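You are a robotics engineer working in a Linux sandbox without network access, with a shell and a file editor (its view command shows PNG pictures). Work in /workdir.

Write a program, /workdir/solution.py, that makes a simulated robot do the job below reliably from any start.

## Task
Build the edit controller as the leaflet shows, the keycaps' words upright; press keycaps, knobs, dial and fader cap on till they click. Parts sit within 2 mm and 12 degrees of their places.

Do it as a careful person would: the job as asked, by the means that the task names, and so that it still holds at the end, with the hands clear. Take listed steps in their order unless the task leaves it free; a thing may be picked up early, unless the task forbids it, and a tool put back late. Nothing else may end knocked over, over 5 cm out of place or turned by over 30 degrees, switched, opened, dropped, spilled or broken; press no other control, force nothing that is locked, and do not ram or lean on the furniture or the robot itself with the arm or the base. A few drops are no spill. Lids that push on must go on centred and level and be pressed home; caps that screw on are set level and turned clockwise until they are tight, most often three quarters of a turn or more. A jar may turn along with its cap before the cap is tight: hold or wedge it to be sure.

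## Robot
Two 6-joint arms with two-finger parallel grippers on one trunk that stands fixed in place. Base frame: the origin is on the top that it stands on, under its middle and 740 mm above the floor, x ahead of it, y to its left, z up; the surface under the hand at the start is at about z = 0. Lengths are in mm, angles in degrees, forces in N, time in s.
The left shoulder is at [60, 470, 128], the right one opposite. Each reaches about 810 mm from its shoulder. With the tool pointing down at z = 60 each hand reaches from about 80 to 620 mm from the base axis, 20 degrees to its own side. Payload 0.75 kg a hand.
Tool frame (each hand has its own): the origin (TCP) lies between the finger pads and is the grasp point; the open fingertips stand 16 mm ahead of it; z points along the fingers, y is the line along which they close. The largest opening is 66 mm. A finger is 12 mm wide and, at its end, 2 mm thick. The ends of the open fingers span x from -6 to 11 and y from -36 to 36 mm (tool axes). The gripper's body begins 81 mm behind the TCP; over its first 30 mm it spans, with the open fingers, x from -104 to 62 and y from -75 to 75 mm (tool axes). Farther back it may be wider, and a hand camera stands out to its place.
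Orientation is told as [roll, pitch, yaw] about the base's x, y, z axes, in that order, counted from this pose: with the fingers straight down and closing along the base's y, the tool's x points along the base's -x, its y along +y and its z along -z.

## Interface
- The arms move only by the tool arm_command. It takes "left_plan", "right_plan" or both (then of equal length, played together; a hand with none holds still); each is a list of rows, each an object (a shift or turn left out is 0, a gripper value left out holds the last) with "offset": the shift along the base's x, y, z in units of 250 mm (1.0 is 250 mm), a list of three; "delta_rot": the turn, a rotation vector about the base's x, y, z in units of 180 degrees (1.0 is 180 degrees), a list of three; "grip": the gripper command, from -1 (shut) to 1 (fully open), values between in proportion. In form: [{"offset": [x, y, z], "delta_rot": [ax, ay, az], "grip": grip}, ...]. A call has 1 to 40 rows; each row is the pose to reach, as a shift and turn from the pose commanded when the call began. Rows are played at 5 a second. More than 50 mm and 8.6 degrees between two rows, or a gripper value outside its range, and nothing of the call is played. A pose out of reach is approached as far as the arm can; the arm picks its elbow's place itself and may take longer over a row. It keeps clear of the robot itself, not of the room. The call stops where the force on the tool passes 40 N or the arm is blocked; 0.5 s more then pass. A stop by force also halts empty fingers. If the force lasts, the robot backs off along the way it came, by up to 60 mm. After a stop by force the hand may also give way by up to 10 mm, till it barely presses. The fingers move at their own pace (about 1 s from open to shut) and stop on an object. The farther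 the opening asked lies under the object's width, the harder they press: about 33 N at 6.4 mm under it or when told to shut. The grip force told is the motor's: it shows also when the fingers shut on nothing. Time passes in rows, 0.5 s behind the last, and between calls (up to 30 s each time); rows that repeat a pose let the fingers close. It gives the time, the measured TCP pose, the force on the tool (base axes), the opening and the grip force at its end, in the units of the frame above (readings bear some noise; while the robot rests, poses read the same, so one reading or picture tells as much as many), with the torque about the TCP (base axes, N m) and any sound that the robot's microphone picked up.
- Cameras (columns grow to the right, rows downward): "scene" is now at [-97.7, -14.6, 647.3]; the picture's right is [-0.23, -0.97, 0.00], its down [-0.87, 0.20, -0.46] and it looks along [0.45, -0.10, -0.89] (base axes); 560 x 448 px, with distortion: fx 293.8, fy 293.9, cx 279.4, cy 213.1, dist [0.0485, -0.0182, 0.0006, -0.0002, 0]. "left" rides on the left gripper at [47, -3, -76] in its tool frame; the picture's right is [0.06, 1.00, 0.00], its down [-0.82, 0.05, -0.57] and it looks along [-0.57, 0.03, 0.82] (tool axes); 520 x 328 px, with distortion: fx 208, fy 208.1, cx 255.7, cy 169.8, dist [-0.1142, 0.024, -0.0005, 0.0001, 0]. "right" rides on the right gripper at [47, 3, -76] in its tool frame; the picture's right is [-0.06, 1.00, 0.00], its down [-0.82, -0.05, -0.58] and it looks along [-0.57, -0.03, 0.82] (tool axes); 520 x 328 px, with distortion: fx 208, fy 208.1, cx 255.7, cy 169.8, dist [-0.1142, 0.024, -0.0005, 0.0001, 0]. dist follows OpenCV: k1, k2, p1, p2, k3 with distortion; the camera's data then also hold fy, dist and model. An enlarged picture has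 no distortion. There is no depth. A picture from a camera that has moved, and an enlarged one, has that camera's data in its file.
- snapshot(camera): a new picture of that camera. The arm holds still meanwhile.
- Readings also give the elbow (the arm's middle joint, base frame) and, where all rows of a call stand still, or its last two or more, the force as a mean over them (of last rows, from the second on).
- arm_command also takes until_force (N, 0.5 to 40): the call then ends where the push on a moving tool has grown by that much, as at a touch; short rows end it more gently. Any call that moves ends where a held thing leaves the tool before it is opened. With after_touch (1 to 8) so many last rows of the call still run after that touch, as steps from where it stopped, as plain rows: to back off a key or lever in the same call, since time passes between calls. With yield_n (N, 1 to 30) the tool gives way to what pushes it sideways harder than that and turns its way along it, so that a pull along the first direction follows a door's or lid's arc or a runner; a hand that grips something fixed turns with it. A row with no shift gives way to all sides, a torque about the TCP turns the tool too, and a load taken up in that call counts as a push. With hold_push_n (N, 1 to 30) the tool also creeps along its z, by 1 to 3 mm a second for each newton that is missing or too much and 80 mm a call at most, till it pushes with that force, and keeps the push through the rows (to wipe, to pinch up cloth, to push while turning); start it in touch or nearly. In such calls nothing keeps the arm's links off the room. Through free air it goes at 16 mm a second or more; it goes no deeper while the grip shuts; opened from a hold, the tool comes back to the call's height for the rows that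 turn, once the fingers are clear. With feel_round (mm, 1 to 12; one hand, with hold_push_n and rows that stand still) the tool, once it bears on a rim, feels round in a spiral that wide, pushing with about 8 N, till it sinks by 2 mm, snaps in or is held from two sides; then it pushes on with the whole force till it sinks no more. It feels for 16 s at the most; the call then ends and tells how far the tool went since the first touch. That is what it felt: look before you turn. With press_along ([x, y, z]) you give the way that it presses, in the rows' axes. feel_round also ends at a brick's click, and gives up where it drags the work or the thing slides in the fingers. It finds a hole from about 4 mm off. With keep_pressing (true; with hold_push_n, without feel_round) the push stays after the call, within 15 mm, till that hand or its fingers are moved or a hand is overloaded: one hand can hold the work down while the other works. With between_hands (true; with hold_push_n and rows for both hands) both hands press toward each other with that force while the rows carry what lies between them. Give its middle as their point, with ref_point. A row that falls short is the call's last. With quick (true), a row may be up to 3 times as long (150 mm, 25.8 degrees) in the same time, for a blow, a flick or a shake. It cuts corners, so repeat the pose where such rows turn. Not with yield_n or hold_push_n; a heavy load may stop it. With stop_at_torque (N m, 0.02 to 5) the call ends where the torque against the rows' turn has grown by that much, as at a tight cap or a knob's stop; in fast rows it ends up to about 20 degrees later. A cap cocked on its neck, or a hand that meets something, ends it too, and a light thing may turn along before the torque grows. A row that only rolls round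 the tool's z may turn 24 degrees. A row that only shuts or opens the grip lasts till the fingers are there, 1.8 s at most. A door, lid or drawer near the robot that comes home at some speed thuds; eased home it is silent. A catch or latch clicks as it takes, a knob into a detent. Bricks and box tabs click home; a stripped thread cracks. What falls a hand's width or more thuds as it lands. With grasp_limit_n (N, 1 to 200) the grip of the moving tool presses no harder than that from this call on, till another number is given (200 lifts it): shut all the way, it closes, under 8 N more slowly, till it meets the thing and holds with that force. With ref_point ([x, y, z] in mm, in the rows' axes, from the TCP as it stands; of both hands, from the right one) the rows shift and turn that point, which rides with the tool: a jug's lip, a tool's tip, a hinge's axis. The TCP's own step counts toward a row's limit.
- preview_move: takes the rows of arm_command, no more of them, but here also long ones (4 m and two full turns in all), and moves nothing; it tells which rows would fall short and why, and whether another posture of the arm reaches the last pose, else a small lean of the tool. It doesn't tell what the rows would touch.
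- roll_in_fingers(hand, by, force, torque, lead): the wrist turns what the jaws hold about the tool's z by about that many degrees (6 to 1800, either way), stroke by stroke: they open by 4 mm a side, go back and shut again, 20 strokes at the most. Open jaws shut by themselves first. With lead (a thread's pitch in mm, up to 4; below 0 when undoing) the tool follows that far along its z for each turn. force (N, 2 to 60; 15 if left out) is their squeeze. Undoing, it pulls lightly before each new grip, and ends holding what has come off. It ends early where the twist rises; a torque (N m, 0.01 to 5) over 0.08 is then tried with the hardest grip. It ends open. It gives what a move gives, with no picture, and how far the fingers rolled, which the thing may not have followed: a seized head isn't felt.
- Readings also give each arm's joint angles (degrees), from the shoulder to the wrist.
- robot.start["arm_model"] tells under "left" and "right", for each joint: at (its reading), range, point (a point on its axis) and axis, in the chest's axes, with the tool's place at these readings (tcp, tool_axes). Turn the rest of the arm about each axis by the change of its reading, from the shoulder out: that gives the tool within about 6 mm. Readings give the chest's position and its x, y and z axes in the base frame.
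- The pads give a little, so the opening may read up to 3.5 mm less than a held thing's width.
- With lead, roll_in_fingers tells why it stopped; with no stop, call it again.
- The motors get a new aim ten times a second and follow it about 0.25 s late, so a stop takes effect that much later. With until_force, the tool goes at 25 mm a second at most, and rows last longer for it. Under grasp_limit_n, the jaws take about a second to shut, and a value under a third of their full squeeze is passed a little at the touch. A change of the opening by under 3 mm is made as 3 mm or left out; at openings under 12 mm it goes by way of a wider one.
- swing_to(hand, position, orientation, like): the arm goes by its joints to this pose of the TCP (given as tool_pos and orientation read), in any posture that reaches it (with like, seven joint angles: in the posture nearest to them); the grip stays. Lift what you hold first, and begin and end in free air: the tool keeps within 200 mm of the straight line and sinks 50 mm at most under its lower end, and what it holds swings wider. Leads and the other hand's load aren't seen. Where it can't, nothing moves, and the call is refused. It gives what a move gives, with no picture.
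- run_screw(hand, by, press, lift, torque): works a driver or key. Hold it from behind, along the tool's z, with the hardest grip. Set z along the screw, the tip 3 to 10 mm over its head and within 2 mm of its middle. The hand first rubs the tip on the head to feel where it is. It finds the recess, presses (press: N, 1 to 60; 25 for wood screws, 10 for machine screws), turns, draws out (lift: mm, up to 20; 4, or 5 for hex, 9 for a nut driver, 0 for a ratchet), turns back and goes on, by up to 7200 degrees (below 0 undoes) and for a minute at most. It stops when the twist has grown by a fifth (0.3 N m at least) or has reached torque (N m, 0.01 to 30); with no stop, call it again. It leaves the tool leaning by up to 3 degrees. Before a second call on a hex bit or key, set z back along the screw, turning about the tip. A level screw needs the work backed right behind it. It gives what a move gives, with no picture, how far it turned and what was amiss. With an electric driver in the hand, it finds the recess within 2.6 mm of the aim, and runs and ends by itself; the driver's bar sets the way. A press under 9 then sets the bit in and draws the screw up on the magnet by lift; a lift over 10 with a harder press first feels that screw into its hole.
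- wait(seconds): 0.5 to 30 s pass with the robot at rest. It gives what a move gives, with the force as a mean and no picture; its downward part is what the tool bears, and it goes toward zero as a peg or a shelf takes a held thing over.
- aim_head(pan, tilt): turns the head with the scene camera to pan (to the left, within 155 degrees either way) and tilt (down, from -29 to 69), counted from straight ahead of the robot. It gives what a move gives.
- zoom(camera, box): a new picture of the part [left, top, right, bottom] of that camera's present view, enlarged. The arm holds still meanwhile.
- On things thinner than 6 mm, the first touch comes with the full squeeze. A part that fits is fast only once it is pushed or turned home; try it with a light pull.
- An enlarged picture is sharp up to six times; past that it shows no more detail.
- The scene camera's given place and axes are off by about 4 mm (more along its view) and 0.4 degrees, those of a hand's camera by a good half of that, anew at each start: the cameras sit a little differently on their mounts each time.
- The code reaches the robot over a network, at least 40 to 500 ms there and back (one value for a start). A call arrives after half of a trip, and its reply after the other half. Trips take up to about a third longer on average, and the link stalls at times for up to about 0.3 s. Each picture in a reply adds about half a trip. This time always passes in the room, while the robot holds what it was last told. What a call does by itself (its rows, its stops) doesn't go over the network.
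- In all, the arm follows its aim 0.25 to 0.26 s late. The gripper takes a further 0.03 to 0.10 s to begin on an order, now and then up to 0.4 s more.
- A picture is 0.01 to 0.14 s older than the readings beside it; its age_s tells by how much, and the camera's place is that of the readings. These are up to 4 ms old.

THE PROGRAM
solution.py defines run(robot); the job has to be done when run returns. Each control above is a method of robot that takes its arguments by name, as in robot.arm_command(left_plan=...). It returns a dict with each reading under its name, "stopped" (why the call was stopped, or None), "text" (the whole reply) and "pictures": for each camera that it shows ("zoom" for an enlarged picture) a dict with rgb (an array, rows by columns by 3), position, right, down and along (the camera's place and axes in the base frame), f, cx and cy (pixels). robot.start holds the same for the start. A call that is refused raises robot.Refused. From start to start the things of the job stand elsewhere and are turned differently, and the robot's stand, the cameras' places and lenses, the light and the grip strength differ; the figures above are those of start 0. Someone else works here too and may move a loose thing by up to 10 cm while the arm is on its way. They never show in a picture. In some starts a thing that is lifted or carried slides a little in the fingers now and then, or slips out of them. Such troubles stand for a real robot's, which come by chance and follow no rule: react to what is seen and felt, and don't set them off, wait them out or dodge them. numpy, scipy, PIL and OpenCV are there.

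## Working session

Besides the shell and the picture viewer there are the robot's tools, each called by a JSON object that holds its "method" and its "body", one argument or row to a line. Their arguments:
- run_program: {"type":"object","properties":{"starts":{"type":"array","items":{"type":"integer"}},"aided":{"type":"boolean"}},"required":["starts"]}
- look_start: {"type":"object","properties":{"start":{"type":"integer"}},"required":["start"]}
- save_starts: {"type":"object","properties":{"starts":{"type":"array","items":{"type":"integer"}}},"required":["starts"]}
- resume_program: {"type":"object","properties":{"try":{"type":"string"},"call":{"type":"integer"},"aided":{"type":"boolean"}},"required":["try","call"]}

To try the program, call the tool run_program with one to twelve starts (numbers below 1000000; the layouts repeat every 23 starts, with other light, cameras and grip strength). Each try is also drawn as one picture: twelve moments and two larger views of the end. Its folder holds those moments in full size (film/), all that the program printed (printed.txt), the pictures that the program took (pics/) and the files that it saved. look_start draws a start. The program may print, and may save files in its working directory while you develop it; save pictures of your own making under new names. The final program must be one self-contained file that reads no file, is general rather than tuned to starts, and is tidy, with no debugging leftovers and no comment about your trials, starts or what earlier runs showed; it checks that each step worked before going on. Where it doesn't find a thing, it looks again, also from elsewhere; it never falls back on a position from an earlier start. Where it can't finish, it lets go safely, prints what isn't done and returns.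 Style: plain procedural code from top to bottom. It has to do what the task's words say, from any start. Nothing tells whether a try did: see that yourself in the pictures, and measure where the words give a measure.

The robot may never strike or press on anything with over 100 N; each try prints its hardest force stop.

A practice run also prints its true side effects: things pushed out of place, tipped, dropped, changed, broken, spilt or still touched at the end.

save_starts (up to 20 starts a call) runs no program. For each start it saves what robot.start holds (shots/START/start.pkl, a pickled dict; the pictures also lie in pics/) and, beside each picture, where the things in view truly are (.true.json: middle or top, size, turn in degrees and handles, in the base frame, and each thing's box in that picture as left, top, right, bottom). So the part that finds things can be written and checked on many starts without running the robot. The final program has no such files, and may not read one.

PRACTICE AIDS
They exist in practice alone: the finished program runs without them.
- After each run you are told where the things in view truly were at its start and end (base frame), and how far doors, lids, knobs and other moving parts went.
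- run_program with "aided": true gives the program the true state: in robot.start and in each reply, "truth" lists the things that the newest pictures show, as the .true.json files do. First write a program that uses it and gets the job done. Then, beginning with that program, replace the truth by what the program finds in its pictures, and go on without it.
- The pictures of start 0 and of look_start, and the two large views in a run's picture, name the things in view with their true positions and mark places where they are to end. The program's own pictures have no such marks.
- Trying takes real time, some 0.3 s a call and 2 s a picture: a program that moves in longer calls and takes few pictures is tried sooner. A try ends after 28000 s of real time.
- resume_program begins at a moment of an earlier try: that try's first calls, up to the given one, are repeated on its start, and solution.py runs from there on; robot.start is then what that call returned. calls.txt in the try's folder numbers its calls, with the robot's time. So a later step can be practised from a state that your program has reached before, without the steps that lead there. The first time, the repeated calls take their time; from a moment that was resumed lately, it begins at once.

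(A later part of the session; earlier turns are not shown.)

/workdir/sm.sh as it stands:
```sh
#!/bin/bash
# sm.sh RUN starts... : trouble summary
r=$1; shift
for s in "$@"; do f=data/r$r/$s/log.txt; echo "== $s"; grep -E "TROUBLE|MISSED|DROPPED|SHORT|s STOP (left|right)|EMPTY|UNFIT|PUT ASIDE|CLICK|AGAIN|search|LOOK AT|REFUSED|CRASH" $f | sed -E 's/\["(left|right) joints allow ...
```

```bash
cd /workdir && cat lg.sh; ./lg.sh 28 176 296 345 | cut -c1-220; echo ------; ./lg.sh 28 175 425 480 | cut -c1-200
```

```text
#!/bin/bash
# lg.sh run start from to [drop-regex]
awk -v a=$3 -v b=$4 '$1>=a && $1<=b' data/r$1/$2/log.txt | grep -v " cal \| part ${5:+\|$5}" | sed -E 's/\["(left|right) joints allow[^"]*",? ?/[/; s/\[\]$//; s/-0\. /0 /g; s/0\. /0 /g; s/ +/ /g' | cut -c1-150
296 551s CREEP [2.7 0.1 0.1]
296 551s case 0.75 [-0.2 0 0.3 0 0 0.1]
296 551s set on OUT keycap 1 [1.7 1.3 1.9] [1.4 1.2 2.3 -0.3 0.2 -0.4] [0.9 0.8 2.2]
301 560s CREEP [2.3 -0.4 0 ]
301 560s case 0.80 [0.3 -0.1 0 0.1 0 0.1]
302 560s CREEP [0.3 0.3 0.9]
302 560s after OUT keycap 0.83 [-0.2 0.9 0.9 -0.4 -0.2 0 ]
305 570s press 10 [0.7 1. -0.6] [1.2 1. 10.2] 
306 571s SOUND ['heard: snap'] ['heard']
306 571s press 14 [0.6 1.1 -1.4] [0.9 4.4 13.8] ['heard: snap']
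308 575s inspect BACK keycap right 4.05
310 578s CREEP [2.4 -0.7 -1. ]
310 578s see BACK keycap 0.64 [-1.6 -1.1 2.6 -0.1 -0.5 -0.1]
310 578s locate 1 0.67 [-1.4 -0.3 15.8 0 179.7 -0.1]
310 578s faces True 0.71 180.00
310 578s MOVE BACK keycap right 6.93 [188.2 -368.2 23.5] 20.00 40.00 [131.2 -253.1 12. ]
313 586s see BACK keycap 0.93 [0.1 0.2 -0.4 0 0.5 0 ]
313 586s faces False 0.08 180.00
315 590s STOP right stopped in row 1 (right hand): the force on the tool passed its limit at 41 N (the readings are from after the stop); the commande
315 590s closed in [2.7 0.2 9.1] [0.4 0.1 5.1]
315 590s shut 40.10 24.00
317 593s MISSED 
333 598s survey 0.93 [225.2 -59.6 40.8 2.7 -0.9 -149.7] [296.9 -44.8 15. 0 0 0.3]
333 598s still switch 0.78
333 598s still switch 0.75
333 598s still switch 0.70
333 598s inspect BACK keycap right 4.03
336 614s CREEP [2.5 -0.6 -1.8]
336 614s see BACK keycap 0.65 [-1.8 -1.2 2.5 -0.1 -0.2 0 ]
336 614s locate 1 0.68 [-1.5 -0.3 15.6 0 -180 0.1]
336 614s faces True 0.74 180.00
336 614s MOVE BACK keycap right 12.33 [179.9 -370.5 26.3] -15.00 40.00 [136.6 -262.4 12. ]
338 618s CREEP [2.6 -0.3 -1.3]
338 618s see BACK keycap 0.89 [0.1 -0.4 0.2 0.2 0.9 0 ]
338 618s faces True 0.77 0.00
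340 622s closed in [-0.3 0 0.2] [1.1 -0.7 2.6]
341 623s shut 23.50 24.00
344 632s set down [1.9 1.6 1.4] [0.3 0.4 1.2]
------
426 688s case 0.84 [0.1 0 0.3 0.1 0 0 ]
426 688s set on PLAY keycap 1 [0.6 -0.5 1.5] [0.7 -0.5 1.7 -0.2 0.3 0 ] [-0.4 -0.2 4.7]
431 694s case 0.87 [0.2 0 0 -0.1 0.1 0 ]
432 694s after PLAY keycap 0.95 [0.2 -0.6 1.4 0 0.2 -0.2]
435 701s press 10 [-1.5 -1.9 0 ] [-0.2 0.7 10.1] 
436 702s press 14 [-1.4 -1.9 0 ] [-1.2 -0.3 12.9] 
437 703s press 18 [-1.7 -1.9 -0.1] [-1.2 2.8 17.9] 
438 704s press 22 [-2.1 -2. -0.5] [-2. 1.5 20.9] 
439 706s SOUND ['heard: snap'] ['heard']
439 706s STOP right stopped in row 3 (right hand): the force on the tool passed its limit at 40 N (the readings are from after the stop); the commande
439 706s press 26 [-4.7 -1.9 1.1] [-0.1 0.5 2.5] ['heard: snap', 'stopped in row 3 (right hand): the force on the tool passed its limit at 40 N (the r
441 709s MOVE fader cap left 0.52 [231.3 101.5 36.9] -0.00 40.00 None
446 717s CREEP [-0.8 1. -0.6]
446 717s see fader cap 0.84 [-0.5 0.1 0.4 0.5 -0.1 0.3]
447 720s closed in [0.2 1.1 0.5] [0 -0.8 1.4]
448 721s shut 23.30 24.00
451 727s CREEP [0.5 1.8 0.4]
451 727s hold fader cap 0.95 [-1.8 0.5 -1.3 0 0.8 0 ]
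452 727s case 0.80 [-1.2 0.5 -0.2 0.4 0 0.1]
454 732s CREEP [0.2 1.7 0 ]
454 732s case 0.87 [0.2 0.1 -0.4 0 0 0 ]
454 732s set on fader cap 0 [-1.8 -3.9 8.9] [-1.7 -3.8 8.5 0.1 -0.8 -0.4] [-2.6 5.5 7.6]
456 733s CREEP [0.4 1.5 1.3]
456 733s hold fader cap 0.96 [-0.1 0 0.1 0 0.1 0 ]
457 733s case 0.82 [0.1 0.2 0.1 -0.1 0 0 ]
459 738s CREEP [0.5 1.9 -0.5]
459 738s case 0.88 [-0.2 -0.2 -0.6 -0.1 -0.1 0.1]
459 738s set on fader cap 1 [-0.4 -0.3 3.2] [-0.6 -0.5 2.6 0.1 -0.4 -0.5] [-1.6 1.5 1.2]
464 745s CREEP [0.1 1.7 0.8]
464 745s case 0.85 [-0.2 -0.4 0.2 0.1 -0.1 0.1]
465 745s after fader cap 0.90 [-0.2 -0.3 0.7 0.5 0 -1. ]
469 752s CREEP [0.4 1.8 0.4]
469 752s case 0.82 [0 0.2 -0.3 -0.1 0 0 ]
469 752s press 10 [-2.3 -3.9 0.8] [-1.2 -0.2 12.4] 
471 756s PRESS AGAIN fader cap [-2.3 -3.9]
472 756s CREEP [0.3 1.8 0.4]
472 756s case 0.85 [0 -0.1 -0.1 -0.2 0 0 ]
475 762s press 10 [2.1 -0.8 0.4] [-1.5 -2.3 13.1] 
476 764s press 14 [2. -1. 0.4] [-1.6 -1.6 17.1] 
477 765s SOUND ['heard: snap'] ['heard']
477 765s press 18 [1.4 -0.7 -0.8] [-0.7 -5.8 20.9] ['heard: snap']
479 768s MOVE knob right 0.34 [307.3 14.5 37.5] 0.00 36.50 None
```

```bash
cd /workdir && ./lg.sh 28 173 500 580 | cut -c1-200; echo ------; ./lg.sh 28 173 650 720 | cut -c1-200; echo -----; ./lg.sh 28 183 605 660 | cut -c1-200
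```

```text
501 762s CREEP [1. 0.6 0 ]
501 762s see knob 0.70 [1. 0.8 0.2 0.6 0.1 0.3]
501 762s locate 1 0.67 [1. 0.7 0.1 0.2 0 24.6]
501 762s MOVE knob right 0.06 [132. 1.5 22.7] -0.00 36.50 None
505 771s CREEP [1.3 -0.1 -0.2]
505 771s see knob 0.72 [0.2 -0.2 -1. -0.2 -0.3 0.6]
509 776s closed in [-0.2 0.6 -2.4] [1.2 3.6 -0.4]
510 777s shut 19.80 20.50
512 782s STOP right stopped in row 11 (right hand): the held thing left the tool; the commanded pose is now the measured one [322.6 -105.2 90.6] ['sto
512 782s SHORT right [-0.2 0.2 -0.1 0 -0.3 -0.3] [52.8 22. 85.7 -0.8 76.2 6. ] ['stopped in row 11 (right hand): the held thing left the tool; the com
512 782s DROPPED knob [322.6 -105.2 90.6]
512 782s TROUBLE False
528 786s survey 0.94 [272.8 -44.7 43. 0.1 0.1 -89.5] [287.8 -43.8 15. 0 0 0.4]
528 786s inspect knob right 0.00
530 793s CREEP [1. -0.4 0.3]
530 793s see knob 0.59 [4.8 1.7 3.7 2.9 -4.1 1.1]
530 793s locate 1 0.54 [ 4.3 -0.7 24.2 -177. 23.6 -7.8]
530 793s MOVE knob left 9.91 [280.1 -103.8 67.6] -44.99 36.50 [125.8 47.4 10.2]
534 802s CREEP [1. 0.6 -0.4]
534 802s see knob 0.64 [-0.5 0.6 3.3 4.8 -1.6 6.6]
534 802s locate 1 0.65 [-0.9 -2.4 19.9 176.9 -3.2 1.6]
534 802s inspect knob left 1.13
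536 806s CREEP [0.8 0.6 -0.2]
536 806s see knob 0.72 [-0.2 2.1 1. 0 0 2.6]
536 806s locate 1 0.62 [-0.3 1.1 15.7 175.1 -4.5 -1. ]
536 806s MOVE knob right 9.78 [267.3 -114.2 59.3] 40.00 36.50 [108.5 -115.5 10.2]
540 818s CREEP [1.3 1.7 0.8]
540 818s see knob 0.86 [1.8 -0.6 -0.3 0.1 0 1.1]
542 821s closed in [-0.5 0.1 0.7] [-1.7 -3.6 1.3]
543 822s shut 19.50 20.50
547 836s set down [-1. 1.7 1.8] [-0.1 0.5 1.9]
551 841s see knob 0.77 [-2.1 -0.9 -0.8 0.7 -0.1 0.4]
551 841s MOVE knob left 0.08 [340.1 148.1 37.5] -0.00 36.50 [130 40 0.]
555 850s CREEP [0.6 0.6 -0.8]
555 850s see knob 0.70 [-1.8 -0.4 -0.7 0.4 0.3 -2.5]
555 850s locate 1 0.70 [-1.8 -0.4 -0.2 0.1 0 -1.8]
557 853s closed in [0.7 -1.2 -0.7] [-0.8 -0.4 1.5]
558 854s shut 19.80 20.50
561 862s set down [0.8 0.2 -0.5] [-1.3 1.1 1. ]
565 866s CREEP [0.9 0.7 0.1]
565 866s see knob 0.70 [1.4 -0.5 0.5 0.5 0 1.7]
565 866s locate 1 0.67 [1.4 -0.7 0.2 0.1 0 14. ]
565 866s MOVE knob right 0.12 [132.6 44.2 23. ] 0.00 36.50 None
569 875s CREEP [1.3 -0.5 -0.4]
569 875s see knob 0.69 [0.2 -1.4 -1.5 -0.6 -0.4 -0.7]
569 875s locate 1 0.69 [0.2 -1.6 -0.8 -0.6 0 10.3]
571 878s closed in [0.4 0.4 -0.3] [-0.3 1.3 1.8]
572 880s shut 19.80 20.50
575 884s CREEP [0.9 -0.4 -0.3]
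575 884s hold knob 0.67 [-1.2 0.7 -0.7 0 0.9 0 ]
576 884s case 0.85 [-0.8 1. 1.3 0.5 0.3 -0.1]
578 889s case 0.84 [-0.3 -0.2 -0.5 -0.4 -0.5 0.1]
578 889s set on knob 0 [0 -0.4 6.3] [-0.3 -0.3 6.1 0.5 0.1 0 ] [0.9 1.3 2.2]
------
652 995s CREEP [0.9 -0.5 0.3]
652 995s case 0.84 [-0.2 -0.4 0 0.1 0.2 0.1]
653 995s after shuttle ring 0.80 [0.3 -0.2 -1. -0.1 -0.4 0.8]
653 995s MOVE jog dial right 0.04 [345.7 -332. 41.9] -0.00 52.00 None
655 998s see jog dial 0.82 [3.9 2.4 0.3 0 0 7.9]
657 1001s closed in [-0.5 0.4 -0.9] [0.4 0.1 2. ]
658 1003s shut 34.70 36.00
659 1004s STOP right stopped in row 4 (right hand): the held thing left the tool; the commanded pose is now the measured one [347.6 -330.6 66.6] ['sto
659 1004s SHORT right [0 -0.3 -0.1 0.1 0.5 -0.1] [24.3 2.4 119.7 -0.6 61.5 -29.2] ['stopped in row 4 (right hand): the held thing left the tool; the c
662 1008s DROPPED jog dial [254.6 -128.8 103.1]
662 1008s TROUBLE False
677 1012s survey 0.95 [272.7 -44.7 42.9 0.1 0.1 -89.5] [287.8 -43.8 15. 0 0 0.4]
677 1012s still shuttle ring 0.79
677 1012s MOVE jog dial right 0.04 [346.1 -332.3 41.9] -0.00 52.00 None
679 1017s see jog dial 0.82 [3.4 2.1 0.1 0.1 0.1 5.4]
681 1020s closed in [-0.3 0.9 0.2] [0.9 0 2.1]
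682 1022s shut 34.20 36.00
685 1026s hold jog dial 0.83 [0.2 0.7 0 0 0.5 0 ]
686 1026s case 0.86 [0.1 1.1 0.8 0 0.1 0.1]
689 1032s case 0.83 [-0.3 0.3 0 0 -0.1 0 ]
689 1032s set on jog dial 0 [-0.2 0.1 5.5] [0 0.4 5.6 0.5 -0.2 0 ] [0 2. 1.5]
694 1038s case 0.87 [-0.1 -0.1 -0.3 0.1 0.2 0.1]
695 1038s after jog dial 0.89 [-0.1 0.6 1.9 -0.6 0.2 0 ]
698 1045s press 10 [-0.5 -2.2 -1.3] [-0.2 0.6 8.3] 
699 1046s press 14 [-0.3 -2.3 -1.3] [1.5 1.8 13.6] 
700 1047s press 18 [-0.2 -2.5 -1.4] [0.7 1.2 18.1] 
701 1048s press 22 [0 -2.5 -1.6] [0.7 0.1 22.5] 
702 1050s SOUND ['heard: snap'] ['heard']
702 1050s press 26 [0 -2.2 -2.2] [2.7 3.5 27.3] ['heard: snap']
705 1056s END 17
-----
605 987s MOVE shuttle ring right 2.07 [337. -229.7 38.1] -0.00 24.80 None
607 989s CREEP [-0.9 0.3 -0.6]
607 989s see shuttle ring 0.71 [0 1.4 1.6 0 -0.8 -1. ]
609 992s closed in [0 0.4 0.1] [0.6 0.4 1.7]
610 993s shut 8.60 8.80
612 996s SOUND ['heard: thud'] ['heard']
612 996s STOP right stopped in row 5 (right hand): the held thing left the tool; the commanded pose is now the measured one [274.9 -159.1 126.9] ['hea
612 996s SHORT right [-8.3 -6.4 0.8 0.2 5.6 -7.3] [64.6 11.4 103.1 -1.4 64.9 7.4] ['heard: thud', 'stopped in row 5 (right hand): the held thing left 
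612 996s DROPPED shuttle ring [274.9 -159.1 126.9]
612 996s TROUBLE False
628 1000s survey 0.94 [279.4 -44.8 42.9 0 0 -90.1] [294.5 -44.6 15. 0 0 -0.1]
628 1000s MOVE shuttle ring right 2.06 [329.1 -226. 38. ] 0.00 24.80 None
630 1008s CREEP [-0.9 0.1 -0.5]
630 1008s see shuttle ring 0.73 [0.1 1.3 1.8 -0.2 -0.8 -2.8]
632 1010s closed in [-0.5 0.9 -0.9] [0.7 -1.5 1.2]
633 1012s shut 8.60 8.80
636 1016s hold shuttle ring 0.56 [-0.1 -0.7 -0.7 0.6 -1.2 0 ]
637 1016s case 0.87 [0.1 0.6 0.7 0 -0.2 0 ]
642 1024s CREEP [-1. 0.2 0 ]
642 1024s case 0.85 [0 0.1 0.1 0.2 0.1 0 ]
642 1024s set on shuttle ring 0 [0.4 -0.4 0.2] [0.4 -0.3 0.1 0.8 -0.5 -0.2] [1.6 5. 4.9]
647 1030s CREEP [-1. 0.1 0 ]
647 1030s case 0.87 [-0.1 -0.2 0 0 0.1 0 ]
648 1030s after shuttle ring 0.81 [0 -0.3 -0.7 0.2 -0.3 -0.9]
648 1030s MOVE jog dial right 0.03 [349.5 -333. 41.9] 0.00 52.00 None
650 1034s see jog dial 0.83 [0.7 2. 1.2 0 0.1 6.7]
652 1037s closed in [-0.3 0.5 -0.9] [0.2 -0.8 0.1]
653 1038s shut 34.90 36.00
656 1042s CREEP [-1. 0.3 -0.3]
656 1042s hold jog dial 0.88 [-0.5 -0.6 -0.9 0 -0.5 0 ]
657 1042s case 0.85 [0 0.2 0.1 0.1 0 0 ]
```

{"method": "run_program", "body": {
  "starts": [2001,2002,2003,2004,2005,2006,2007,2008,2009,2010,2011,2012]
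}}

```text
start 2001: the program ran to its end; ended at 1018 s after 696 calls; force stops 0; side effects: none; picture: runs/029_start2001/film.png
truly, at the start (base frame, mm): controller case middle [275.0, -50.0, 37.0], turned -90.0 degrees; key switch middle [150.0, 149.0, 9.0], turned 146.0 degrees; key switch middle [251.0, 252.0, 28.0], turned -30.0 degrees; key switch middle [198.0, 230.0, 28.0], turned 87.0 degrees; key switch middle [278.0, 152.0, 28.0], turned 41.0 degrees; key switch middle [250.0, 218.0, 28.0], turned -79.0 degrees; key switch middle [239.0, 149.0, 28.0], turned -160.0 degrees; shuttle ring middle [350.0, -250.0, 21.0], turned -90.0 degrees; keycap middle [291.0, -316.0, 22.0], turned -100.0 degrees; keycap middle [235.0, -299.0, 22.0], turned 94.0 degrees; keycap middle [247.0, -341.0, 22.0], turned -18.0 degrees; keycap middle [168.0, -359.0, 12.0], turned -14.0 degrees; keycap middle [273.0, -235.0, 22.0], turned -82.0 degrees; keycap middle [181.0, -285.0, 17.0], turned 122.0 degrees; jog dial middle [342.0, -340.0, 25.0], turned -90.0 degrees; encoder knob middle [170.0, -26.0, 11.0], turned -92.0 degrees
truly, at the end (base frame, mm): controller case middle [275.0, -50.0, 37.0], turned -90.0 degrees; key switch middle [301.0, -22.0, 47.0], turned -90.0 degrees; key switch middle [249.0, 14.0, 47.0], turned 0.0 degrees; key switch middle [301.0, 14.0, 47.0], turned -90.0 degrees; key switch middle [249.0, 50.0, 47.0], turned 90.0 degrees; shuttle ring middle [253.0, -136.0, 48.0], turned -84.0 degrees; keycap middle [301.0, 50.0, 61.0], turned -90.0 degrees; keycap middle [301.0, 14.0, 61.0], turned -90.0 degrees; keycap middle [301.0, -22.0, 61.0], turned -90.0 degrees; keycap middle [249.0, 50.0, 61.0], turned -90.0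 degrees; keycap middle [249.0, 14.0, 61.0], turned -90.0 degrees; keycap middle [249.0, -22.0, 61.0], turned -90.0 degrees; jog dial middle [253.0, -135.0, 58.0], turned -58.0 degrees; encoder knob middle [319.0, -158.0, 53.0], turned 152.0 degrees; encoder knob middle [319.0, -114.0, 53.0], turned -147.0 degrees; fader cap middle [283.0, -68.0, 52.0], turned -90.0 degrees
All parts are mounted.
683 1015s END 17

start 2002: the program ran to its end; ended at 928 s after 647 calls; force stops 0; side effects: none; picture: runs/029_start2002/film.png
truly, at the start (base frame, mm): controller case middle [275.0, -50.0, 37.0], turned -90.0 degrees; key switch middle [219.0, 115.0, 28.0], turned 30.0 degrees; key switch middle [216.0, 168.0, 28.0], turned 133.0 degrees; key switch middle [236.0, 251.0, 28.0], turned -57.0 degrees; key switch middle [264.0, 116.0, 28.0], turned -30.0 degrees; key switch middle [295.0, 185.0, 28.0], turned 9.0 degrees; key switch middle [302.0, 261.0, 28.0], turned -3.0 degrees; shuttle ring middle [350.0, -250.0, 21.0], turned -90.0 degrees; keycap middle [273.0, -295.0, 22.0], turned -99.0 degrees; keycap middle [171.0, -210.0, 12.0], turned -5.0 degrees; keycap middle [273.0, -355.0, 22.0], turned -85.0 degrees; keycap middle [215.0, -355.0, 22.0], turned -104.0 degrees; keycap middle [273.0, -251.0, 22.0], turned -176.0 degrees; keycap middle [194.0, -294.0, 22.0], turned -9.0 degrees; jog dial middle [342.0, -340.0, 25.0], turned -90.0 degrees; encoder knob middle [313.0, 126.0, 24.0], turned 133.0 degrees
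truly, at the end (base frame, mm): controller case middle [275.0, -50.0, 37.0], turned -90.0 degrees; key switch middle [301.0, 50.0, 47.0], turned 0.0 degrees; key switch middle [301.0, -22.0, 47.0], turned 90.0 degrees; key switch middle [301.0, 14.0, 47.0], turned -90.0 degrees; key switch middle [249.0, 50.0, 47.0], turned -90.0 degrees; key switch middle [249.0, -22.0, 47.0], turned 0.0 degrees; key switch middle [249.0, 14.0, 47.0], turned -90.0 degrees; shuttle ring middle [252.0, -135.0, 48.0], turned -68.0 degrees; keycap middle [301.0, 50.0, 61.0], turned -90.0 degrees; keycap middle [301.0, 14.0, 61.0], turned -90.0 degrees; keycap middle [301.0, -22.0, 61.0], turned -90.0 degrees; keycap middle [249.0, 50.0, 61.0], turned -90.0 degrees; keycap middle [249.0, 14.0, 61.0], turned -90.0 degrees; keycap middle [249.0, -22.0, 61.0], turned -90.0 degrees; jog dial middle [253.0, -135.0, 58.0], turned -63.0 degrees; encoder knob middle [319.0, -114.0, 53.0], turned 78.0 degrees
All parts are mounted.
634 925s END 17

start 2003: the program ran to its end; ended at 924 s after 654 calls; force stops 0; side effects: none; picture: runs/029_start2003/film.png
truly, at the start (base frame, mm): controller case middle [275.0, -50.0, 37.0], turned -90.0 degrees; key switch middle [300.0, 208.0, 28.0], turned 1.0 degrees; key switch middle [167.0, 86.0, 9.0], turned -8.0 degrees; key switch middle [228.0, 120.0, 28.0], turned -21.0 degrees; key switch middle [273.0, 135.0, 28.0], turned -75.0 degrees; key switch middle [287.0, 173.0, 28.0], turned -47.0 degrees; key switch middle [266.0, 241.0, 28.0], turned -178.0 degrees; shuttle ring middle [350.0, -250.0, 21.0], turned -90.0 degrees; keycap middle [278.0, -314.0, 22.0], turned -87.0 degrees; keycap middle [191.0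, -222.0, 22.0], turned -114.0 degrees; keycap middle [273.0, -355.0, 22.0], turned -85.0 degrees; keycap middle [173.0, -357.0, 12.0], turned 37.0 degrees; keycap middle [273.0, -235.0, 22.0], turned -82.0 degrees; keycap middle [229.0, -277.0, 22.0], turned -121.0 degrees; jog dial middle [342.0, -340.0, 25.0], turned -90.0 degrees; encoder knob middle [335.0, 135.0, 24.0], turned -90.0 degrees
truly, at the end (base frame, mm): controller case middle [275.0, -50.0, 37.0], turned -90.0 degrees; key switch middle [249.0, 50.0, 47.0], turned -90.0 degrees; key switch middle [301.0, 50.0, 47.0], turned -90.0 degrees; key switch middle [249.0, 14.0, 47.0], turned -90.0 degrees; key switch middle [301.0, 14.0, 47.0], turned -180.0 degrees; shuttle ring middle [253.0, -136.0, 48.0], turned -91.0 degrees; keycap middle [301.0, 50.0, 61.0], turned -91.0 degrees; keycap middle [301.0, 14.0, 61.0], turned -90.0 degrees; keycap middle [301.0, -22.0, 61.0], turned -90.0 degrees; keycap middle [249.0, 50.0, 61.0], turned -90.0 degrees; keycap middle [249.0, 14.0, 61.0], turned -90.0 degrees; keycap middle [249.0, -22.0, 61.0], turned -90.0 degrees; jog dial middle [253.0, -135.0, 58.0], turned -60.0 degrees; encoder knob middle [319.0, -114.0, 53.0], turned -147.0 degrees; encoder knob middle [319.0, -158.0, 53.0], turned -170.0 degrees; fader cap middle [283.0, -68.0, 52.0], turned 90.0 degrees
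All parts are mounted.
641 923s END 17

start 2004: the program ran to its end; ended at 1247 s after 679 calls; force stops 0; side effects: none; picture: runs/029_start2004/film.png
truly, at the start (base frame, mm): controller case middle [232.0, -69.0, 37.0], turned 97.0 degrees; key switch middle [265.0, 240.0, 28.0], turned 152.0 degrees; key switch middle [290.0, 109.0, 28.0], turned 0.0 degrees; key switch middle [148.0, 126.0, 9.0], turned 78.0 degrees; key switch middle [344.0, 212.0, 28.0], turned 80.0 degrees; key switch middle [191.0, 208.0, 28.0], turned -73.0 degrees; key switch middle [264.0, 148.0, 28.0], turned 140.0 degrees; shuttle ring middle [350.0, -250.0, 21.0], turned -90.0 degrees; keycap middle [273.0, -295.0, 22.0], turned -99.0 degrees; keycap middle [170.0, -270.0, 12.0], turned -152.0 degrees; keycap middle [259.0, -359.0, 22.0], turned 106.0 degrees; keycap middle [215.0, -355.0, 22.0], turned -104.0 degrees; keycap middle [273.0, -235.0, 22.0], turned -82.0 degrees; keycap middle [198.0, -308.0, 22.0], turned -159.0 degrees; jog dial middle [342.0, -340.0, 25.0], turned -90.0 degrees; encoder knob middle [329.0, 114.0, 24.0], turned 178.0 degrees
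truly, at the end (base frame, mm): controller case middle [231.0, -69.0, 37.0], turned 97.0 degrees; key switch middle [213.0, -136.0, 47.0], turned -173.0 degrees; key switch middle [264.0, -130.0, 47.0], turned 7.0 degrees; key switch middle [269.0, -165.0, 47.0], turned -173.0 degrees; key switch middle [217.0, -171.0, 47.0], turned 7.0 degrees; key switch middle [209.0, -100.0, 47.0], turned -173.0 degrees; shuttle ring middle [243.0, 18.0, 48.0], turned -53.0 degrees; keycap middle [217.0, -171.0, 61.0], turned 97.0 degrees; keycap middle [213.0, -136.0, 61.0], turned 97.0 degrees; keycap middle [209.0, -100.0, 61.0], turned 97.0 degrees; keycap middle [269.0, -165.0, 61.0], turned 97.0 degrees; keycap middle [264.0, -130.0, 61.0], turned 97.0 degrees; keycap middle [260.0, -94.0, 61.0], turned 97.0 degrees; jog dial middle [243.0, 18.0, 58.0], turned -53.0 degrees; encoder knob middle [180.0, -10.0, 53.0], turned 153.0 degrees; encoder knob middle [175.0, 33.0, 53.0], turned 139.0 degrees
All parts are mounted.
666 1240s END 17

start 2005: the program ran to its end; ended at 848 s after 577 calls; force stops 0; side effects: none; picture: runs/029_start2005/film.png
truly, at the start (base frame, mm): controller case middle [219.0, -38.0, 37.0], turned 126.0 degrees; key switch middle [228.0, 156.0, 28.0], turned -46.0 degrees; key switch middle [219.0, 220.0, 28.0], turned -128.0 degrees; key switch middle [215.0, 255.0, 28.0], turned -86.0 degrees; key switch middle [273.0, 135.0, 28.0], turned -75.0 degrees; key switch middle [131.0, 154.0, 9.0], turned 21.0 degrees; key switch middle [283.0, 227.0, 28.0], turned -134.0 degrees; shuttle ring middle [350.0, -250.0, 21.0], turned -90.0 degrees; keycap middle [243.0, -312.0, 22.0], turned 27.0 degrees; keycap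 middle [231.0, -219.0, 22.0], turned 168.0 degrees; keycap middle [273.0, -355.0, 22.0], turned -85.0 degrees; keycap middle [215.0, -355.0, 22.0], turned -104.0 degrees; keycap middle [273.0, -235.0, 22.0], turned -82.0 degrees; keycap middle [202.0, -263.0, 22.0], turned -139.0 degrees; jog dial middle [320.0, -350.0, 25.0], turned -171.0 degrees; encoder knob middle [282.0, 185.0, 24.0], turned -59.0 degrees
truly, at the end (base frame, mm): controller case middle [219.0, -38.0, 37.0], turned 125.0 degrees; key switch middle [234.0, -105.0, 47.0], turned -145.0 degrees; key switch middle [277.0, -75.0, 47.0], turned 125.0 degrees; key switch middle [298.0, -104.0, 47.0], turned -145.0 degrees; key switch middle [213.0, -76.0, 47.0], turned 35.0 degrees; key switch middle [255.0, -135.0, 47.0], turned 125.0 degrees; shuttle ring middle [186.0, 44.0, 48.0], turned -20.0 degrees; keycap middle [255.0, -135.0, 61.0], turned 126.0 degrees; keycap middle [234.0, -105.0, 61.0], turned 125.0 degrees; keycap middle [213.0, -76.0, 61.0], turned 125.0 degrees; keycap middle [298.0, -104.0, 61.0], turned 125.0 degrees; keycap middle [277.0, -75.0, 61.0], turned 125.0 degrees; keycap middle [256.0, -46.0, 61.0], turned 126.0 degrees; jog dial middle [187.0, 44.0, 58.0], turned -145.0 degrees; encoder knob middle [146.0, -11.0, 53.0], turned -79.0 degrees; encoder knob middle [120.0, 24.0, 53.0], turned -134.0 degrees
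All parts are mounted.
564 846s END 17

start 2006: the program ran to its end; ended at 1015 s after 641 calls; force stops 0; side effects: none; picture: runs/029_start2006/film.png
truly, at the start (base frame, mm): controller case middle [275.0, -50.0, 37.0], turned -90.0 degrees; key switch middle [215.0, 135.0, 28.0], turned -83.0 degrees; key switch middle [263.0, 181.0, 28.0], turned -23.0 degrees; key switch middle [150.0, 199.0, 9.0], turned -167.0 degrees; key switch middle [159.0, 62.0, 9.0], turned 15.0 degrees; key switch middle [271.0, 137.0, 28.0], turned 165.0 degrees; key switch middle [255.0, 219.0, 28.0], turned 80.0 degrees; shuttle ring middle [350.0, -250.0, 21.0], turned -90.0 degrees; keycap middle [273.0, -295.0, 22.0], turned -99.0 degrees; keycap middle [241.0, -367.0, 22.0], turned -71.0 degrees; keycap middle [289.0, -360.0, 22.0], turned -133.0 degrees; keycap middle [194.0, -348.0, 22.0], turned 66.0 degrees; keycap middle [273.0, -235.0, 22.0], turned -82.0 degrees; keycap middle [215.0, -295.0, 22.0], turned -94.0 degrees; jog dial middle [342.0, -340.0, 25.0], turned -90.0 degrees; encoder knob middle [337.0, 112.0, 24.0], turned -82.0 degrees
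truly, at the end (base frame, mm): controller case middle [275.0, -50.0, 37.0], turned -90.0 degrees; key switch middle [301.0, -22.0, 47.0], turned 0.0 degrees; key switch middle [301.0, 50.0, 47.0], turned 90.0 degrees; key switch middle [301.0, 14.0, 47.0], turned 90.0 degrees; shuttle ring middle [252.0, -135.0, 48.0], turned -87.0 degrees; keycap middle [301.0, 50.0, 61.0], turned -90.0 degrees; keycap middle [301.0, 14.0, 61.0], turned -90.0 degrees; keycap middle [301.0, -22.0, 61.0], turned -90.0 degrees; keycap middle [249.0, 50.0, 61.0], turned -90.0 degrees; keycap middle [249.0, 14.0, 61.0], turned -90.0 degrees; keycap middle [249.0, -22.0, 61.0], turned -90.0 degrees; jog dial middle [253.0, -135.0, 58.0], turned -95.0 degrees; encoder knob middle [319.0, -158.0, 53.0], turned -124.0 degrees; encoder knob middle [319.0, -114.0, 53.0], turned -179.0 degrees; fader cap middle [283.0, -68.0, 52.0], turned -89.0 degrees; edit controller leaflet middle [548.0, -395.0, 133.0], turned -88.0 degrees
All parts are mounted.
628 1010s END 17

start 2007: the program ran to its end; ended at 821 s after 558 calls; force stops 0; side effects: none; picture: runs/029_start2007/film.png
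truly, at the start (base frame, mm): controller case middle [269.0, -62.0, 37.0], turned -74.0 degrees; key switch middle [231.0, 144.0, 28.0], turned -27.0 degrees; key switch middle [273.0, 223.0, 28.0], turned 166.0 degrees; key switch middle [227.0, 243.0, 28.0], turned 19.0 degrees; key switch middle [192.0, 126.0, 28.0], turned 32.0 degrees; key switch middle [161.0, 256.0, 9.0], turned -81.0 degrees; key switch middle [312.0, 255.0, 28.0], turned 118.0 degrees; shuttle ring middle [350.0, -250.0, 21.0], turned -90.0 degrees; keycap middle [260.0, -280.0, 22.0], turned -90.0 degrees; keycap middle [215.0, -235.0, 22.0], turned -78.0 degrees; keycap middle [273.0, -355.0, 22.0], turned -85.0 degrees; keycap middle [215.0, -355.0, 22.0], turned -104.0 degrees; keycap middle [273.0, -235.0, 22.0], turned -82.0 degrees; keycap middle [215.0, -295.0, 22.0], turned -94.0 degrees; jog dial middle [342.0, -340.0, 25.0], turned -90.0 degrees; encoder knob middle [316.0, 158.0, 24.0], turned 11.0 degrees
truly, at the end (base frame, mm): controller case middle [269.0, -62.0, 37.0], turned -74.0 degrees; key switch middle [217.0, 27.0, 47.0], turned -75.0 degrees; key switch middle [227.0, -8.0, 47.0], turned 106.0 degrees; key switch middle [276.0, 6.0, 47.0], turned 16.0 degrees; key switch middle [286.0, -29.0, 47.0], turned 106.0 degrees; shuttle ring middle [271.0, -151.0, 48.0], turned 16.0 degrees; keycap middle [266.0, 41.0, 61.0], turned -75.0 degrees; keycap middle [276.0, 6.0, 61.0], turned -74.0 degrees; keycap middle [286.0, -29.0, 61.0], turned -74.0 degrees; keycap middle [217.0, 27.0, 61.0], turned -75.0 degrees; keycap middle [227.0, -8.0, 61.0], turned -74.0 degrees; keycap middle [236.0, -43.0, 61.0], turned -75.0 degrees; jog dial middle [271.0, -150.0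, 58.0], turned -70.0 degrees; encoder knob middle [329.0, -112.0, 53.0], turned -33.0 degrees; encoder knob middle [341.0, -154.0, 53.0], turned 84.0 degrees; fader cap middle [281.0, -77.0, 52.0], turned 105.0 degrees
All parts are mounted.
545 818s END 17

start 2008: the program ran to its end; ended at 1024 s after 625 calls; force stops 0; side effects: none; picture: runs/029_start2008/film.png
truly, at the start (base frame, mm): controller case middle [225.0, 0.0, 37.0], turned -90.0 degrees; key switch middle [148.0, 156.0, 28.0], turned -135.0 degrees; key switch middle [92.0, 243.0, 9.0], turned -111.0 degrees; key switch middle [175.0, 230.0, 28.0], turned -117.0 degrees; key switch middle [202.0, 189.0, 28.0], turned 74.0 degrees; key switch middle [209.0, 299.0, 28.0], turned 180.0 degrees; key switch middle [249.0, 307.0, 28.0], turned -8.0 degrees; shuttle ring middle [300.0, -200.0, 21.0], turned -90.0 degrees; keycap middle [217.0, -229.0, 22.0], turned 173.0 degrees; keycap middle [165.0, -185.0, 22.0], turned -78.0 degrees; keycap middle [223.0, -305.0, 22.0], turned -85.0 degrees; keycap middle [165.0, -305.0, 22.0], turned -104.0 degrees; keycap middle [226.0, -160.0, 22.0], turned -34.0 degrees; keycap middle [119.0, -235.0, 12.0], turned -83.0 degrees; jog dial middle [292.0, -290.0, 25.0], turned -90.0 degrees; encoder knob middle [285.0, 185.0, 24.0], turned -90.0 degrees
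truly, at the end (base frame, mm): controller case middle [225.0, 0.0, 37.0], turned -90.0 degrees; key switch middle [199.0, 64.0, 47.0], turned -180.0 degrees; key switch middle [251.0, 28.0, 47.0], turned -90.0 degrees; shuttle ring middle [203.0, -86.0, 48.0], turned -94.0 degrees; keycap middle [251.0, 100.0, 61.0], turned -91.0 degrees; keycap middle [251.0, 64.0, 61.0], turned -90.0 degrees; keycap middle [251.0, 28.0, 61.0], turned -90.0 degrees; keycap middle [199.0, 100.0, 61.0], turned -90.0 degrees; keycap middle [199.0, 64.0, 61.0], turned -90.0 degrees; keycap middle [199.0, 28.0, 61.0], turned -90.0 degrees; jog dial middle [203.0, -85.0, 58.0], turned -63.0 degrees; encoder knob middle [269.0, -108.0, 53.0], turned -52.0 degrees; encoder knob middle [269.0, -64.0, 53.0], turned 5.0 degrees; fader cap middle [233.0, -18.0, 52.0], turned 90.0 degrees; edit controller leaflet middle [480.0, -351.0, 133.0], turned -80.0 degrees
All parts are mounted.
612 1019s END 17

start 2009: the program ran to its end; ended at 878 s after 611 calls; force stops 0; side effects: none; picture: runs/029_start2009/film.png
truly, at the start (base frame, mm): controller case middle [249.0, -67.0, 37.0], turned -90.0 degrees; key switch middle [280.0, 265.0, 28.0], turned 175.0 degrees; key switch middle [282.0, 199.0, 28.0], turned 133.0 degrees; key switch middle [206.0, 100.0, 28.0], turned 32.0 degrees; key switch middle [343.0, -130.0, 28.0], turned -176.0 degrees; key switch middle [313.0, 138.0, 28.0], turned 4.0 degrees; key switch middle [211.0, 194.0, 28.0], turned -138.0 degrees; shuttle ring middle [350.0, -250.0, 21.0], turned -90.0 degrees; keycap middle [282.0, -312.0, 22.0], turned -114.0 degrees; keycap middle [224.0, -359.0, 22.0], turned 3.0 degrees; keycap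 middle [273.0, -355.0, 22.0], turned -85.0 degrees; keycap middle [171.0, -348.0, 12.0], turned 86.0 degrees; keycap middle [273.0, -235.0, 22.0], turned -82.0 degrees; keycap middle [195.0, -311.0, 22.0], turned -169.0 degrees; jog dial middle [338.0, -356.0, 25.0], turned 26.0 degrees; encoder knob middle [349.0, 139.0, 24.0], turned -23.0 degrees
truly, at the end (base frame, mm): controller case middle [249.0, -67.0, 37.0], turned -90.0 degrees; key switch middle [223.0, 33.0, 47.0], turned 90.0 degrees; key switch middle [276.0, 33.0, 47.0], turned 90.0 degrees; key switch middle [223.0, -39.0, 47.0], turned -90.0 degrees; shuttle ring middle [227.0, -152.0, 48.0], turned -92.0 degrees; keycap middle [276.0, 33.0, 61.0], turned -90.0 degrees; keycap middle [275.0, -3.0, 61.0], turned -90.0 degrees; keycap middle [275.0, -39.0, 61.0], turned -90.0 degrees; keycap middle [223.0, 33.0, 61.0], turned -90.0 degrees; keycap middle [223.0, -3.0, 61.0], turned -91.0 degrees; keycap middle [223.0, -39.0, 61.0], turned -90.0 degrees; jog dial middle [227.0, -152.0, 58.0], turned 55.0 degrees; encoder knob middle [292.0, -175.0, 53.0], turned -103.0 degrees; encoder knob middle [293.0, -131.0, 53.0], turned -145.0 degrees; fader cap middle [257.0, -85.0, 52.0], turned -89.0 degrees; edit controller leaflet middle [530.0, -410.0, 133.0], turned -90.0 degrees
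All parts are mounted.
598 876s END 17

start 2010: the program ran to its end; ended at 1075 s after 697 calls; force stops 0; side effects: none; picture: runs/029_start2010/film.png
truly, at the start (base frame, mm): controller case middle [228.0, -61.0, 37.0], turned 46.0 degrees; key switch middle [215.0, 135.0, 28.0], turned -83.0 degrees; key switch middle [212.0, 174.0, 28.0], turned 52.0 degrees; key switch middle [237.0, 232.0, 28.0], turned -165.0 degrees; key switch middle [149.0, 223.0, 9.0], turned -101.0 degrees; key switch middle [252.0, 124.0, 28.0], turned 84.0 degrees; key switch middle [273.0, 255.0, 28.0], turned -80.0 degrees; shuttle ring middle [350.0, -250.0, 21.0], turned -90.0 degrees; keycap middle [273.0, -295.0, 22.0], turned -99.0 degrees; keycap middle [215.0, -235.0, 22.0], turned -78.0 degrees; keycap middle [296.0, -348.0, 22.0], turned -3.0 degrees; keycap middle [226.0, -351.0, 22.0], turned -55.0 degrees; keycap middle [273.0, -235.0, 22.0], turned -82.0 degrees; keycap middle [215.0, -295.0, 22.0], turned -94.0 degrees; jog dial middle [350.0, -369.0, 25.0], turned 111.0 degrees; encoder knob middle [310.0, 126.0, 24.0], turned 15.0 degrees
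truly, at the end (base frame, mm): controller case middle [227.0, -62.0, 37.0], turned 46.0 degrees; key switch middle [202.0, -127.0, 47.0], turned -44.0 degrees; key switch middle [140.0, -117.0, 47.0], turned 46.0 degrees; key switch middle [164.0, -91.0, 47.0], turned -44.0 degrees; key switch middle [227.0, -101.0, 47.0], turned -44.0 degrees; key switch middle [189.0, -65.0, 47.0], turned 46.0 degrees; key switch middle [177.0, -153.0, 47.0], turned -44.0 degrees; shuttle ring middle [301.0, -16.0, 48.0], turned -69.0 degrees; keycap middle [140.0, -117.0, 61.0], turned 47.0 degrees; keycap middle [164.0, -91.0, 61.0], turned 46.0 degrees; keycap middle [189.0, -65.0, 61.0], turned 46.0 degrees; keycap middle [177.0, -153.0, 61.0], turned 47.0 degrees; keycap middle [202.0, -127.0, 61.0], turned 47.0 degrees; keycap middle [227.0, -101.0, 61.0], turned 46.0 degrees; jog dial middle [302.0, -16.0, 58.0], turned 131.0 degrees; encoder knob middle [270.0, 46.0, 53.0], turned -3.0 degrees
All parts are mounted.
684 1071s END 17

start 2011: the program ran to its end; ended at 1117 s after 702 calls; force stops 0; side effects: none; picture: runs/029_start2011/film.png
truly, at the start (base frame, mm): controller case middle [275.0, -50.0, 37.0], turned -90.0 degrees; key switch middle [241.0, 180.0, 28.0], turned 42.0 degrees; key switch middle [153.0, 60.0, 9.0], turned 126.0 degrees; key switch middle [215.0, 255.0, 28.0], turned -86.0 degrees; key switch middle [148.0, 202.0, 9.0], turned -93.0 degrees; key switch middle [281.0, 206.0, 28.0], turned -52.0 degrees; key switch middle [273.0, 255.0, 28.0], turned -80.0 degrees; shuttle ring middle [342.0, -243.0, 21.0], turned 28.0 degrees; keycap middle [273.0, -295.0, 22.0], turned -99.0 degrees; keycap middle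 [169.0, -221.0, 7.0], turned -85.0 degrees; keycap middle [273.0, -355.0, 22.0], turned -85.0 degrees; keycap middle [213.0, -343.0, 22.0], turned 22.0 degrees; keycap middle [273.0, -235.0, 22.0], turned -82.0 degrees; keycap middle [159.0, -261.0, 7.0], turned -9.0 degrees; jog dial middle [342.0, -340.0, 25.0], turned -90.0 degrees; encoder knob middle [335.0, 135.0, 24.0], turned -90.0 degrees
truly, at the end (base frame, mm): controller case middle [275.0, -50.0, 37.0], turned -90.0 degrees; key switch middle [301.0, 50.0, 47.0], turned -90.0 degrees; key switch middle [249.0, 50.0, 47.0], turned -90.0 degrees; shuttle ring middle [252.0, -135.0, 48.0], turned 30.0 degrees; keycap middle [301.0, 50.0, 61.0], turned -90.0 degrees; keycap middle [301.0, 14.0, 61.0], turned -90.0 degrees; keycap middle [301.0, -22.0, 61.0], turned -90.0 degrees; keycap middle [249.0, 50.0, 61.0], turned -90.0 degrees; keycap middle [249.0, 14.0, 61.0], turned -90.0 degrees; keycap middle [249.0, -22.0, 61.0], turned -90.0 degrees; jog dial middle [253.0, -135.0, 58.0], turned -59.0 degrees; encoder knob middle [319.0, -158.0, 53.0], turned -123.0 degrees; encoder knob middle [319.0, -114.0, 53.0], turned 60.0 degrees; fader cap middle [283.0, -68.0, 52.0], turned -86.0 degrees; edit controller leaflet middle [576.0, -378.0, 133.0], turned -101.0 degrees
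All parts are mounted.
689 1114s END 17

start 2012: the program ran to its end; ended at 916 s after 649 calls; force stops 0; side effects: none; picture: runs/029_start2012/film.png
truly, at the start (base frame, mm): controller case middle [225.0, 0.0, 37.0], turned -90.0 degrees; key switch middle [259.0, 230.0, 28.0], turned 171.0 degrees; key switch middle [180.0, 224.0, 28.0], turned 9.0 degrees; key switch middle [228.0, 290.0, 28.0], turned -122.0 degrees; key switch middle [123.0, 70.0, 13.0], turned 70.0 degrees; key switch middle [178.0, 262.0, 28.0], turned -107.0 degrees; key switch middle [97.0, 278.0, 9.0], turned 29.0 degrees; shuttle ring middle [300.0, -200.0, 21.0], turned -90.0 degrees; keycap middle [215.0, -261.0, 22.0], turned 168.0 degrees; keycap middle [165.0, -185.0, 22.0], turned -78.0 degrees; keycap middle [223.0, -305.0, 22.0], turned -85.0 degrees; keycap middle [144.0, -312.0, 22.0], turned 71.0 degrees; keycap middle [223.0, -185.0, 22.0], turned -82.0 degrees; keycap middle [165.0, -245.0, 22.0], turned -94.0 degrees; jog dial middle [292.0, -290.0, 25.0], turned -90.0 degrees; encoder knob middle [294.0, 174.0, 24.0], turned -63.0 degrees
truly, at the end (base frame, mm): controller case middle [225.0, 0.0, 37.0], turned -90.0 degrees; key switch middle [251.0, 64.0, 47.0], turned -180.0 degrees; shuttle ring middle [203.0, -85.0, 48.0], turned -92.0 degrees; keycap middle [251.0, 100.0, 61.0], turned -90.0 degrees; keycap middle [251.0, 64.0, 61.0], turned -90.0 degrees; keycap middle [251.0, 28.0, 61.0], turned -90.0 degrees; keycap middle [199.0, 100.0, 61.0], turned -90.0 degrees; keycap middle [199.0, 64.0, 61.0], turned -90.0 degrees; keycap middle [199.0, 28.0, 61.0], turned -90.0 degrees; jog dial middle [203.0, -85.0, 58.0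], turned -60.0 degrees; encoder knob middle [269.0, -108.0, 53.0], turned -7.0 degrees; encoder knob middle [269.0, -64.0, 53.0], turned -91.0 degrees; fader cap middle [233.0, -18.0, 52.0], turned -90.0 degrees; edit controller leaflet middle [468.0, -365.0, 133.0], turned -87.0 degrees
All parts are mounted.
636 914s END 17
```

```bash
cd /workdir; mkdir -p data/r29; S=$(seq 2001 2012); for s in $S; do cp -r runs/029_start$s data/r29/$s; done; ./sm.sh 29 $S | cut -c1-700
```

```text
== 2001
495 743s STOP left stopped in row 9 (left hand): the held thing left the tool; the commanded pose is now the measured on;510 765s MISSED ;545 816s SHORT right [-0.4 0.2 0.1 3.7 0.6 -3.7] [66. -3. 147.9 100.1 23.1 56.3] [];545 816s MISSED ; tries: 01001201010010012010000000 | hold 0.55 0.63 0.68 | case 0.71 0.75 0.77 | see 0.29 0.60 0.66 | after 0.66 0.67 | cal 7 8 | clicks 10
== 2002
446 670s MISSED ;568 842s MISSED ; tries: 0001001010000001010012345001 | hold 0.57 0.65 0.69 | case 0.70 0.71 0.72 | see 0.64 0.69 0.70 | after 0.63 0.66 | cal 7 7 | clicks 10
== 2003
364 540s STOP right stopped in row 5 (right hand): the held thing left the tool; the commanded pose is now the measured ;364 540s SHORT right [-10.3 -28.3 38.4 0. -10.8 -15.4] [68.5 36.7 60.4 -1.2 84.2 -24.8] ['heard: thud', 'stopped in row ;364 540s DROPPED STOP keycap [265.1 -139.6 129. ];364 540s TROUBLE False; tries: 00000001010001010010101201 | hold 0.52 0.53 0.54 | case 0.71 0.73 0.76 | see 0.68 0.69 0.71 | after 0.67 0.69 | cal 6 8 | clicks 11
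== 2004
623 1160s TROUBLE True; tries: 010100000120101201010101000012 | hold 0.58 0.65 0.73 | case 0.61 0.61 0.62 | see 0.71 0.71 0.72 | after 0.68 0.70 | cal 7 8 | clicks 10
== 2005
 tries: 010000001010000010000 | hold 0.57 0.66 0.68 | case 0.63 0.69 0.70 | see 0.71 0.72 0.72 | after 0.71 0.72 | cal 8 8 | clicks 10
== 2006
265 424s MISSED ; tries: 0100012010101010101012000000 | hold 0.54 0.57 0.61 | case 0.70 0.71 0.71 | see 0.00 0.66 0.67 | after 0.63 0.65 | cal 7 8 | clicks 10
== 2007
 tries: 0001000010120010012010000 | hold 0.52 0.70 0.71 | case 0.74 0.75 0.76 | see 0.58 0.70 0.71 | after 0.65 0.69 | cal 7 8 | clicks 10
== 2008
 tries: 0101010010010010010010000 | hold 0.59 0.66 0.70 | case 0.71 0.76 0.76 | see 0.64 0.67 0.68 | after 0.69 0.72 | cal 8 8 | clicks 10
== 2009
474 708s STOP left stopped in row 8 (left hand): the held thing left the tool; the commanded pose is now the measured on;474 708s SHORT left [9. -10.2 0.7 0.1 9.2 -3.4] [-81.3 30.6 81.2 -1.3 70.4 19.6] ['heard: thud', 'stopped in row 8 (left;474 708s DROPPED knob [180. 34.7 127.5];474 708s TROUBLE False;587 858s PRESS AGAIN jog dial [-3.5 3.1]; tries: 0100010010100000001010101 | hold 0.56 0.59 0.67 | case 0.68 0.73 0.73 | see 0.62 0.67 0.68 | after 0.63 0.67 | cal 7 8 | clicks 11
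== 2010
132 191s MISSED ;344 543s PRESS AGAIN IN keycap [-0.9 -7.3];392 618s PRESS AGAIN MARK keycap [-1.4 -5.5]; tries: 012340001001010101010101200010101 | hold 0.51 0.54 0.54 | case 0.73 0.75 0.76 | see 0.01 0.66 0.73 | after 0.68 0.69 | cal 7 8 | clicks 10
== 2011
315 507s STOP right stopped in row 5 (right hand): the held thing left the tool; the commanded pose is now the measured ;315 507s SHORT right [9.9 -39.5 55.3 0.1 -16.6 38.6] [62.8 41.6 51.5 2.8 87.6 -24.7] ['stopped in row 5 (right hand): th;315 507s DROPPED MARK keycap [152. -125.6 128.8];315 507s TROUBLE False; tries: 001012010010101000000000 | hold 0.57 0.68 0.70 | case 0.77 0.77 0.78 | see 0.60 0.66 0.70 | after 0.67 0.67 | cal 7 8 | clicks 10
== 2012
184 240s EMPTY switch [98.1 278.1 9.1]; tries: 00001012000101230010100101001 | hold 0.53 0.60 0.62 | case 0.68 0.69 0.70 | see 0.07 0.12 0.54 | after 0.62 0.64 | cal 8 8 | clicks 10
```

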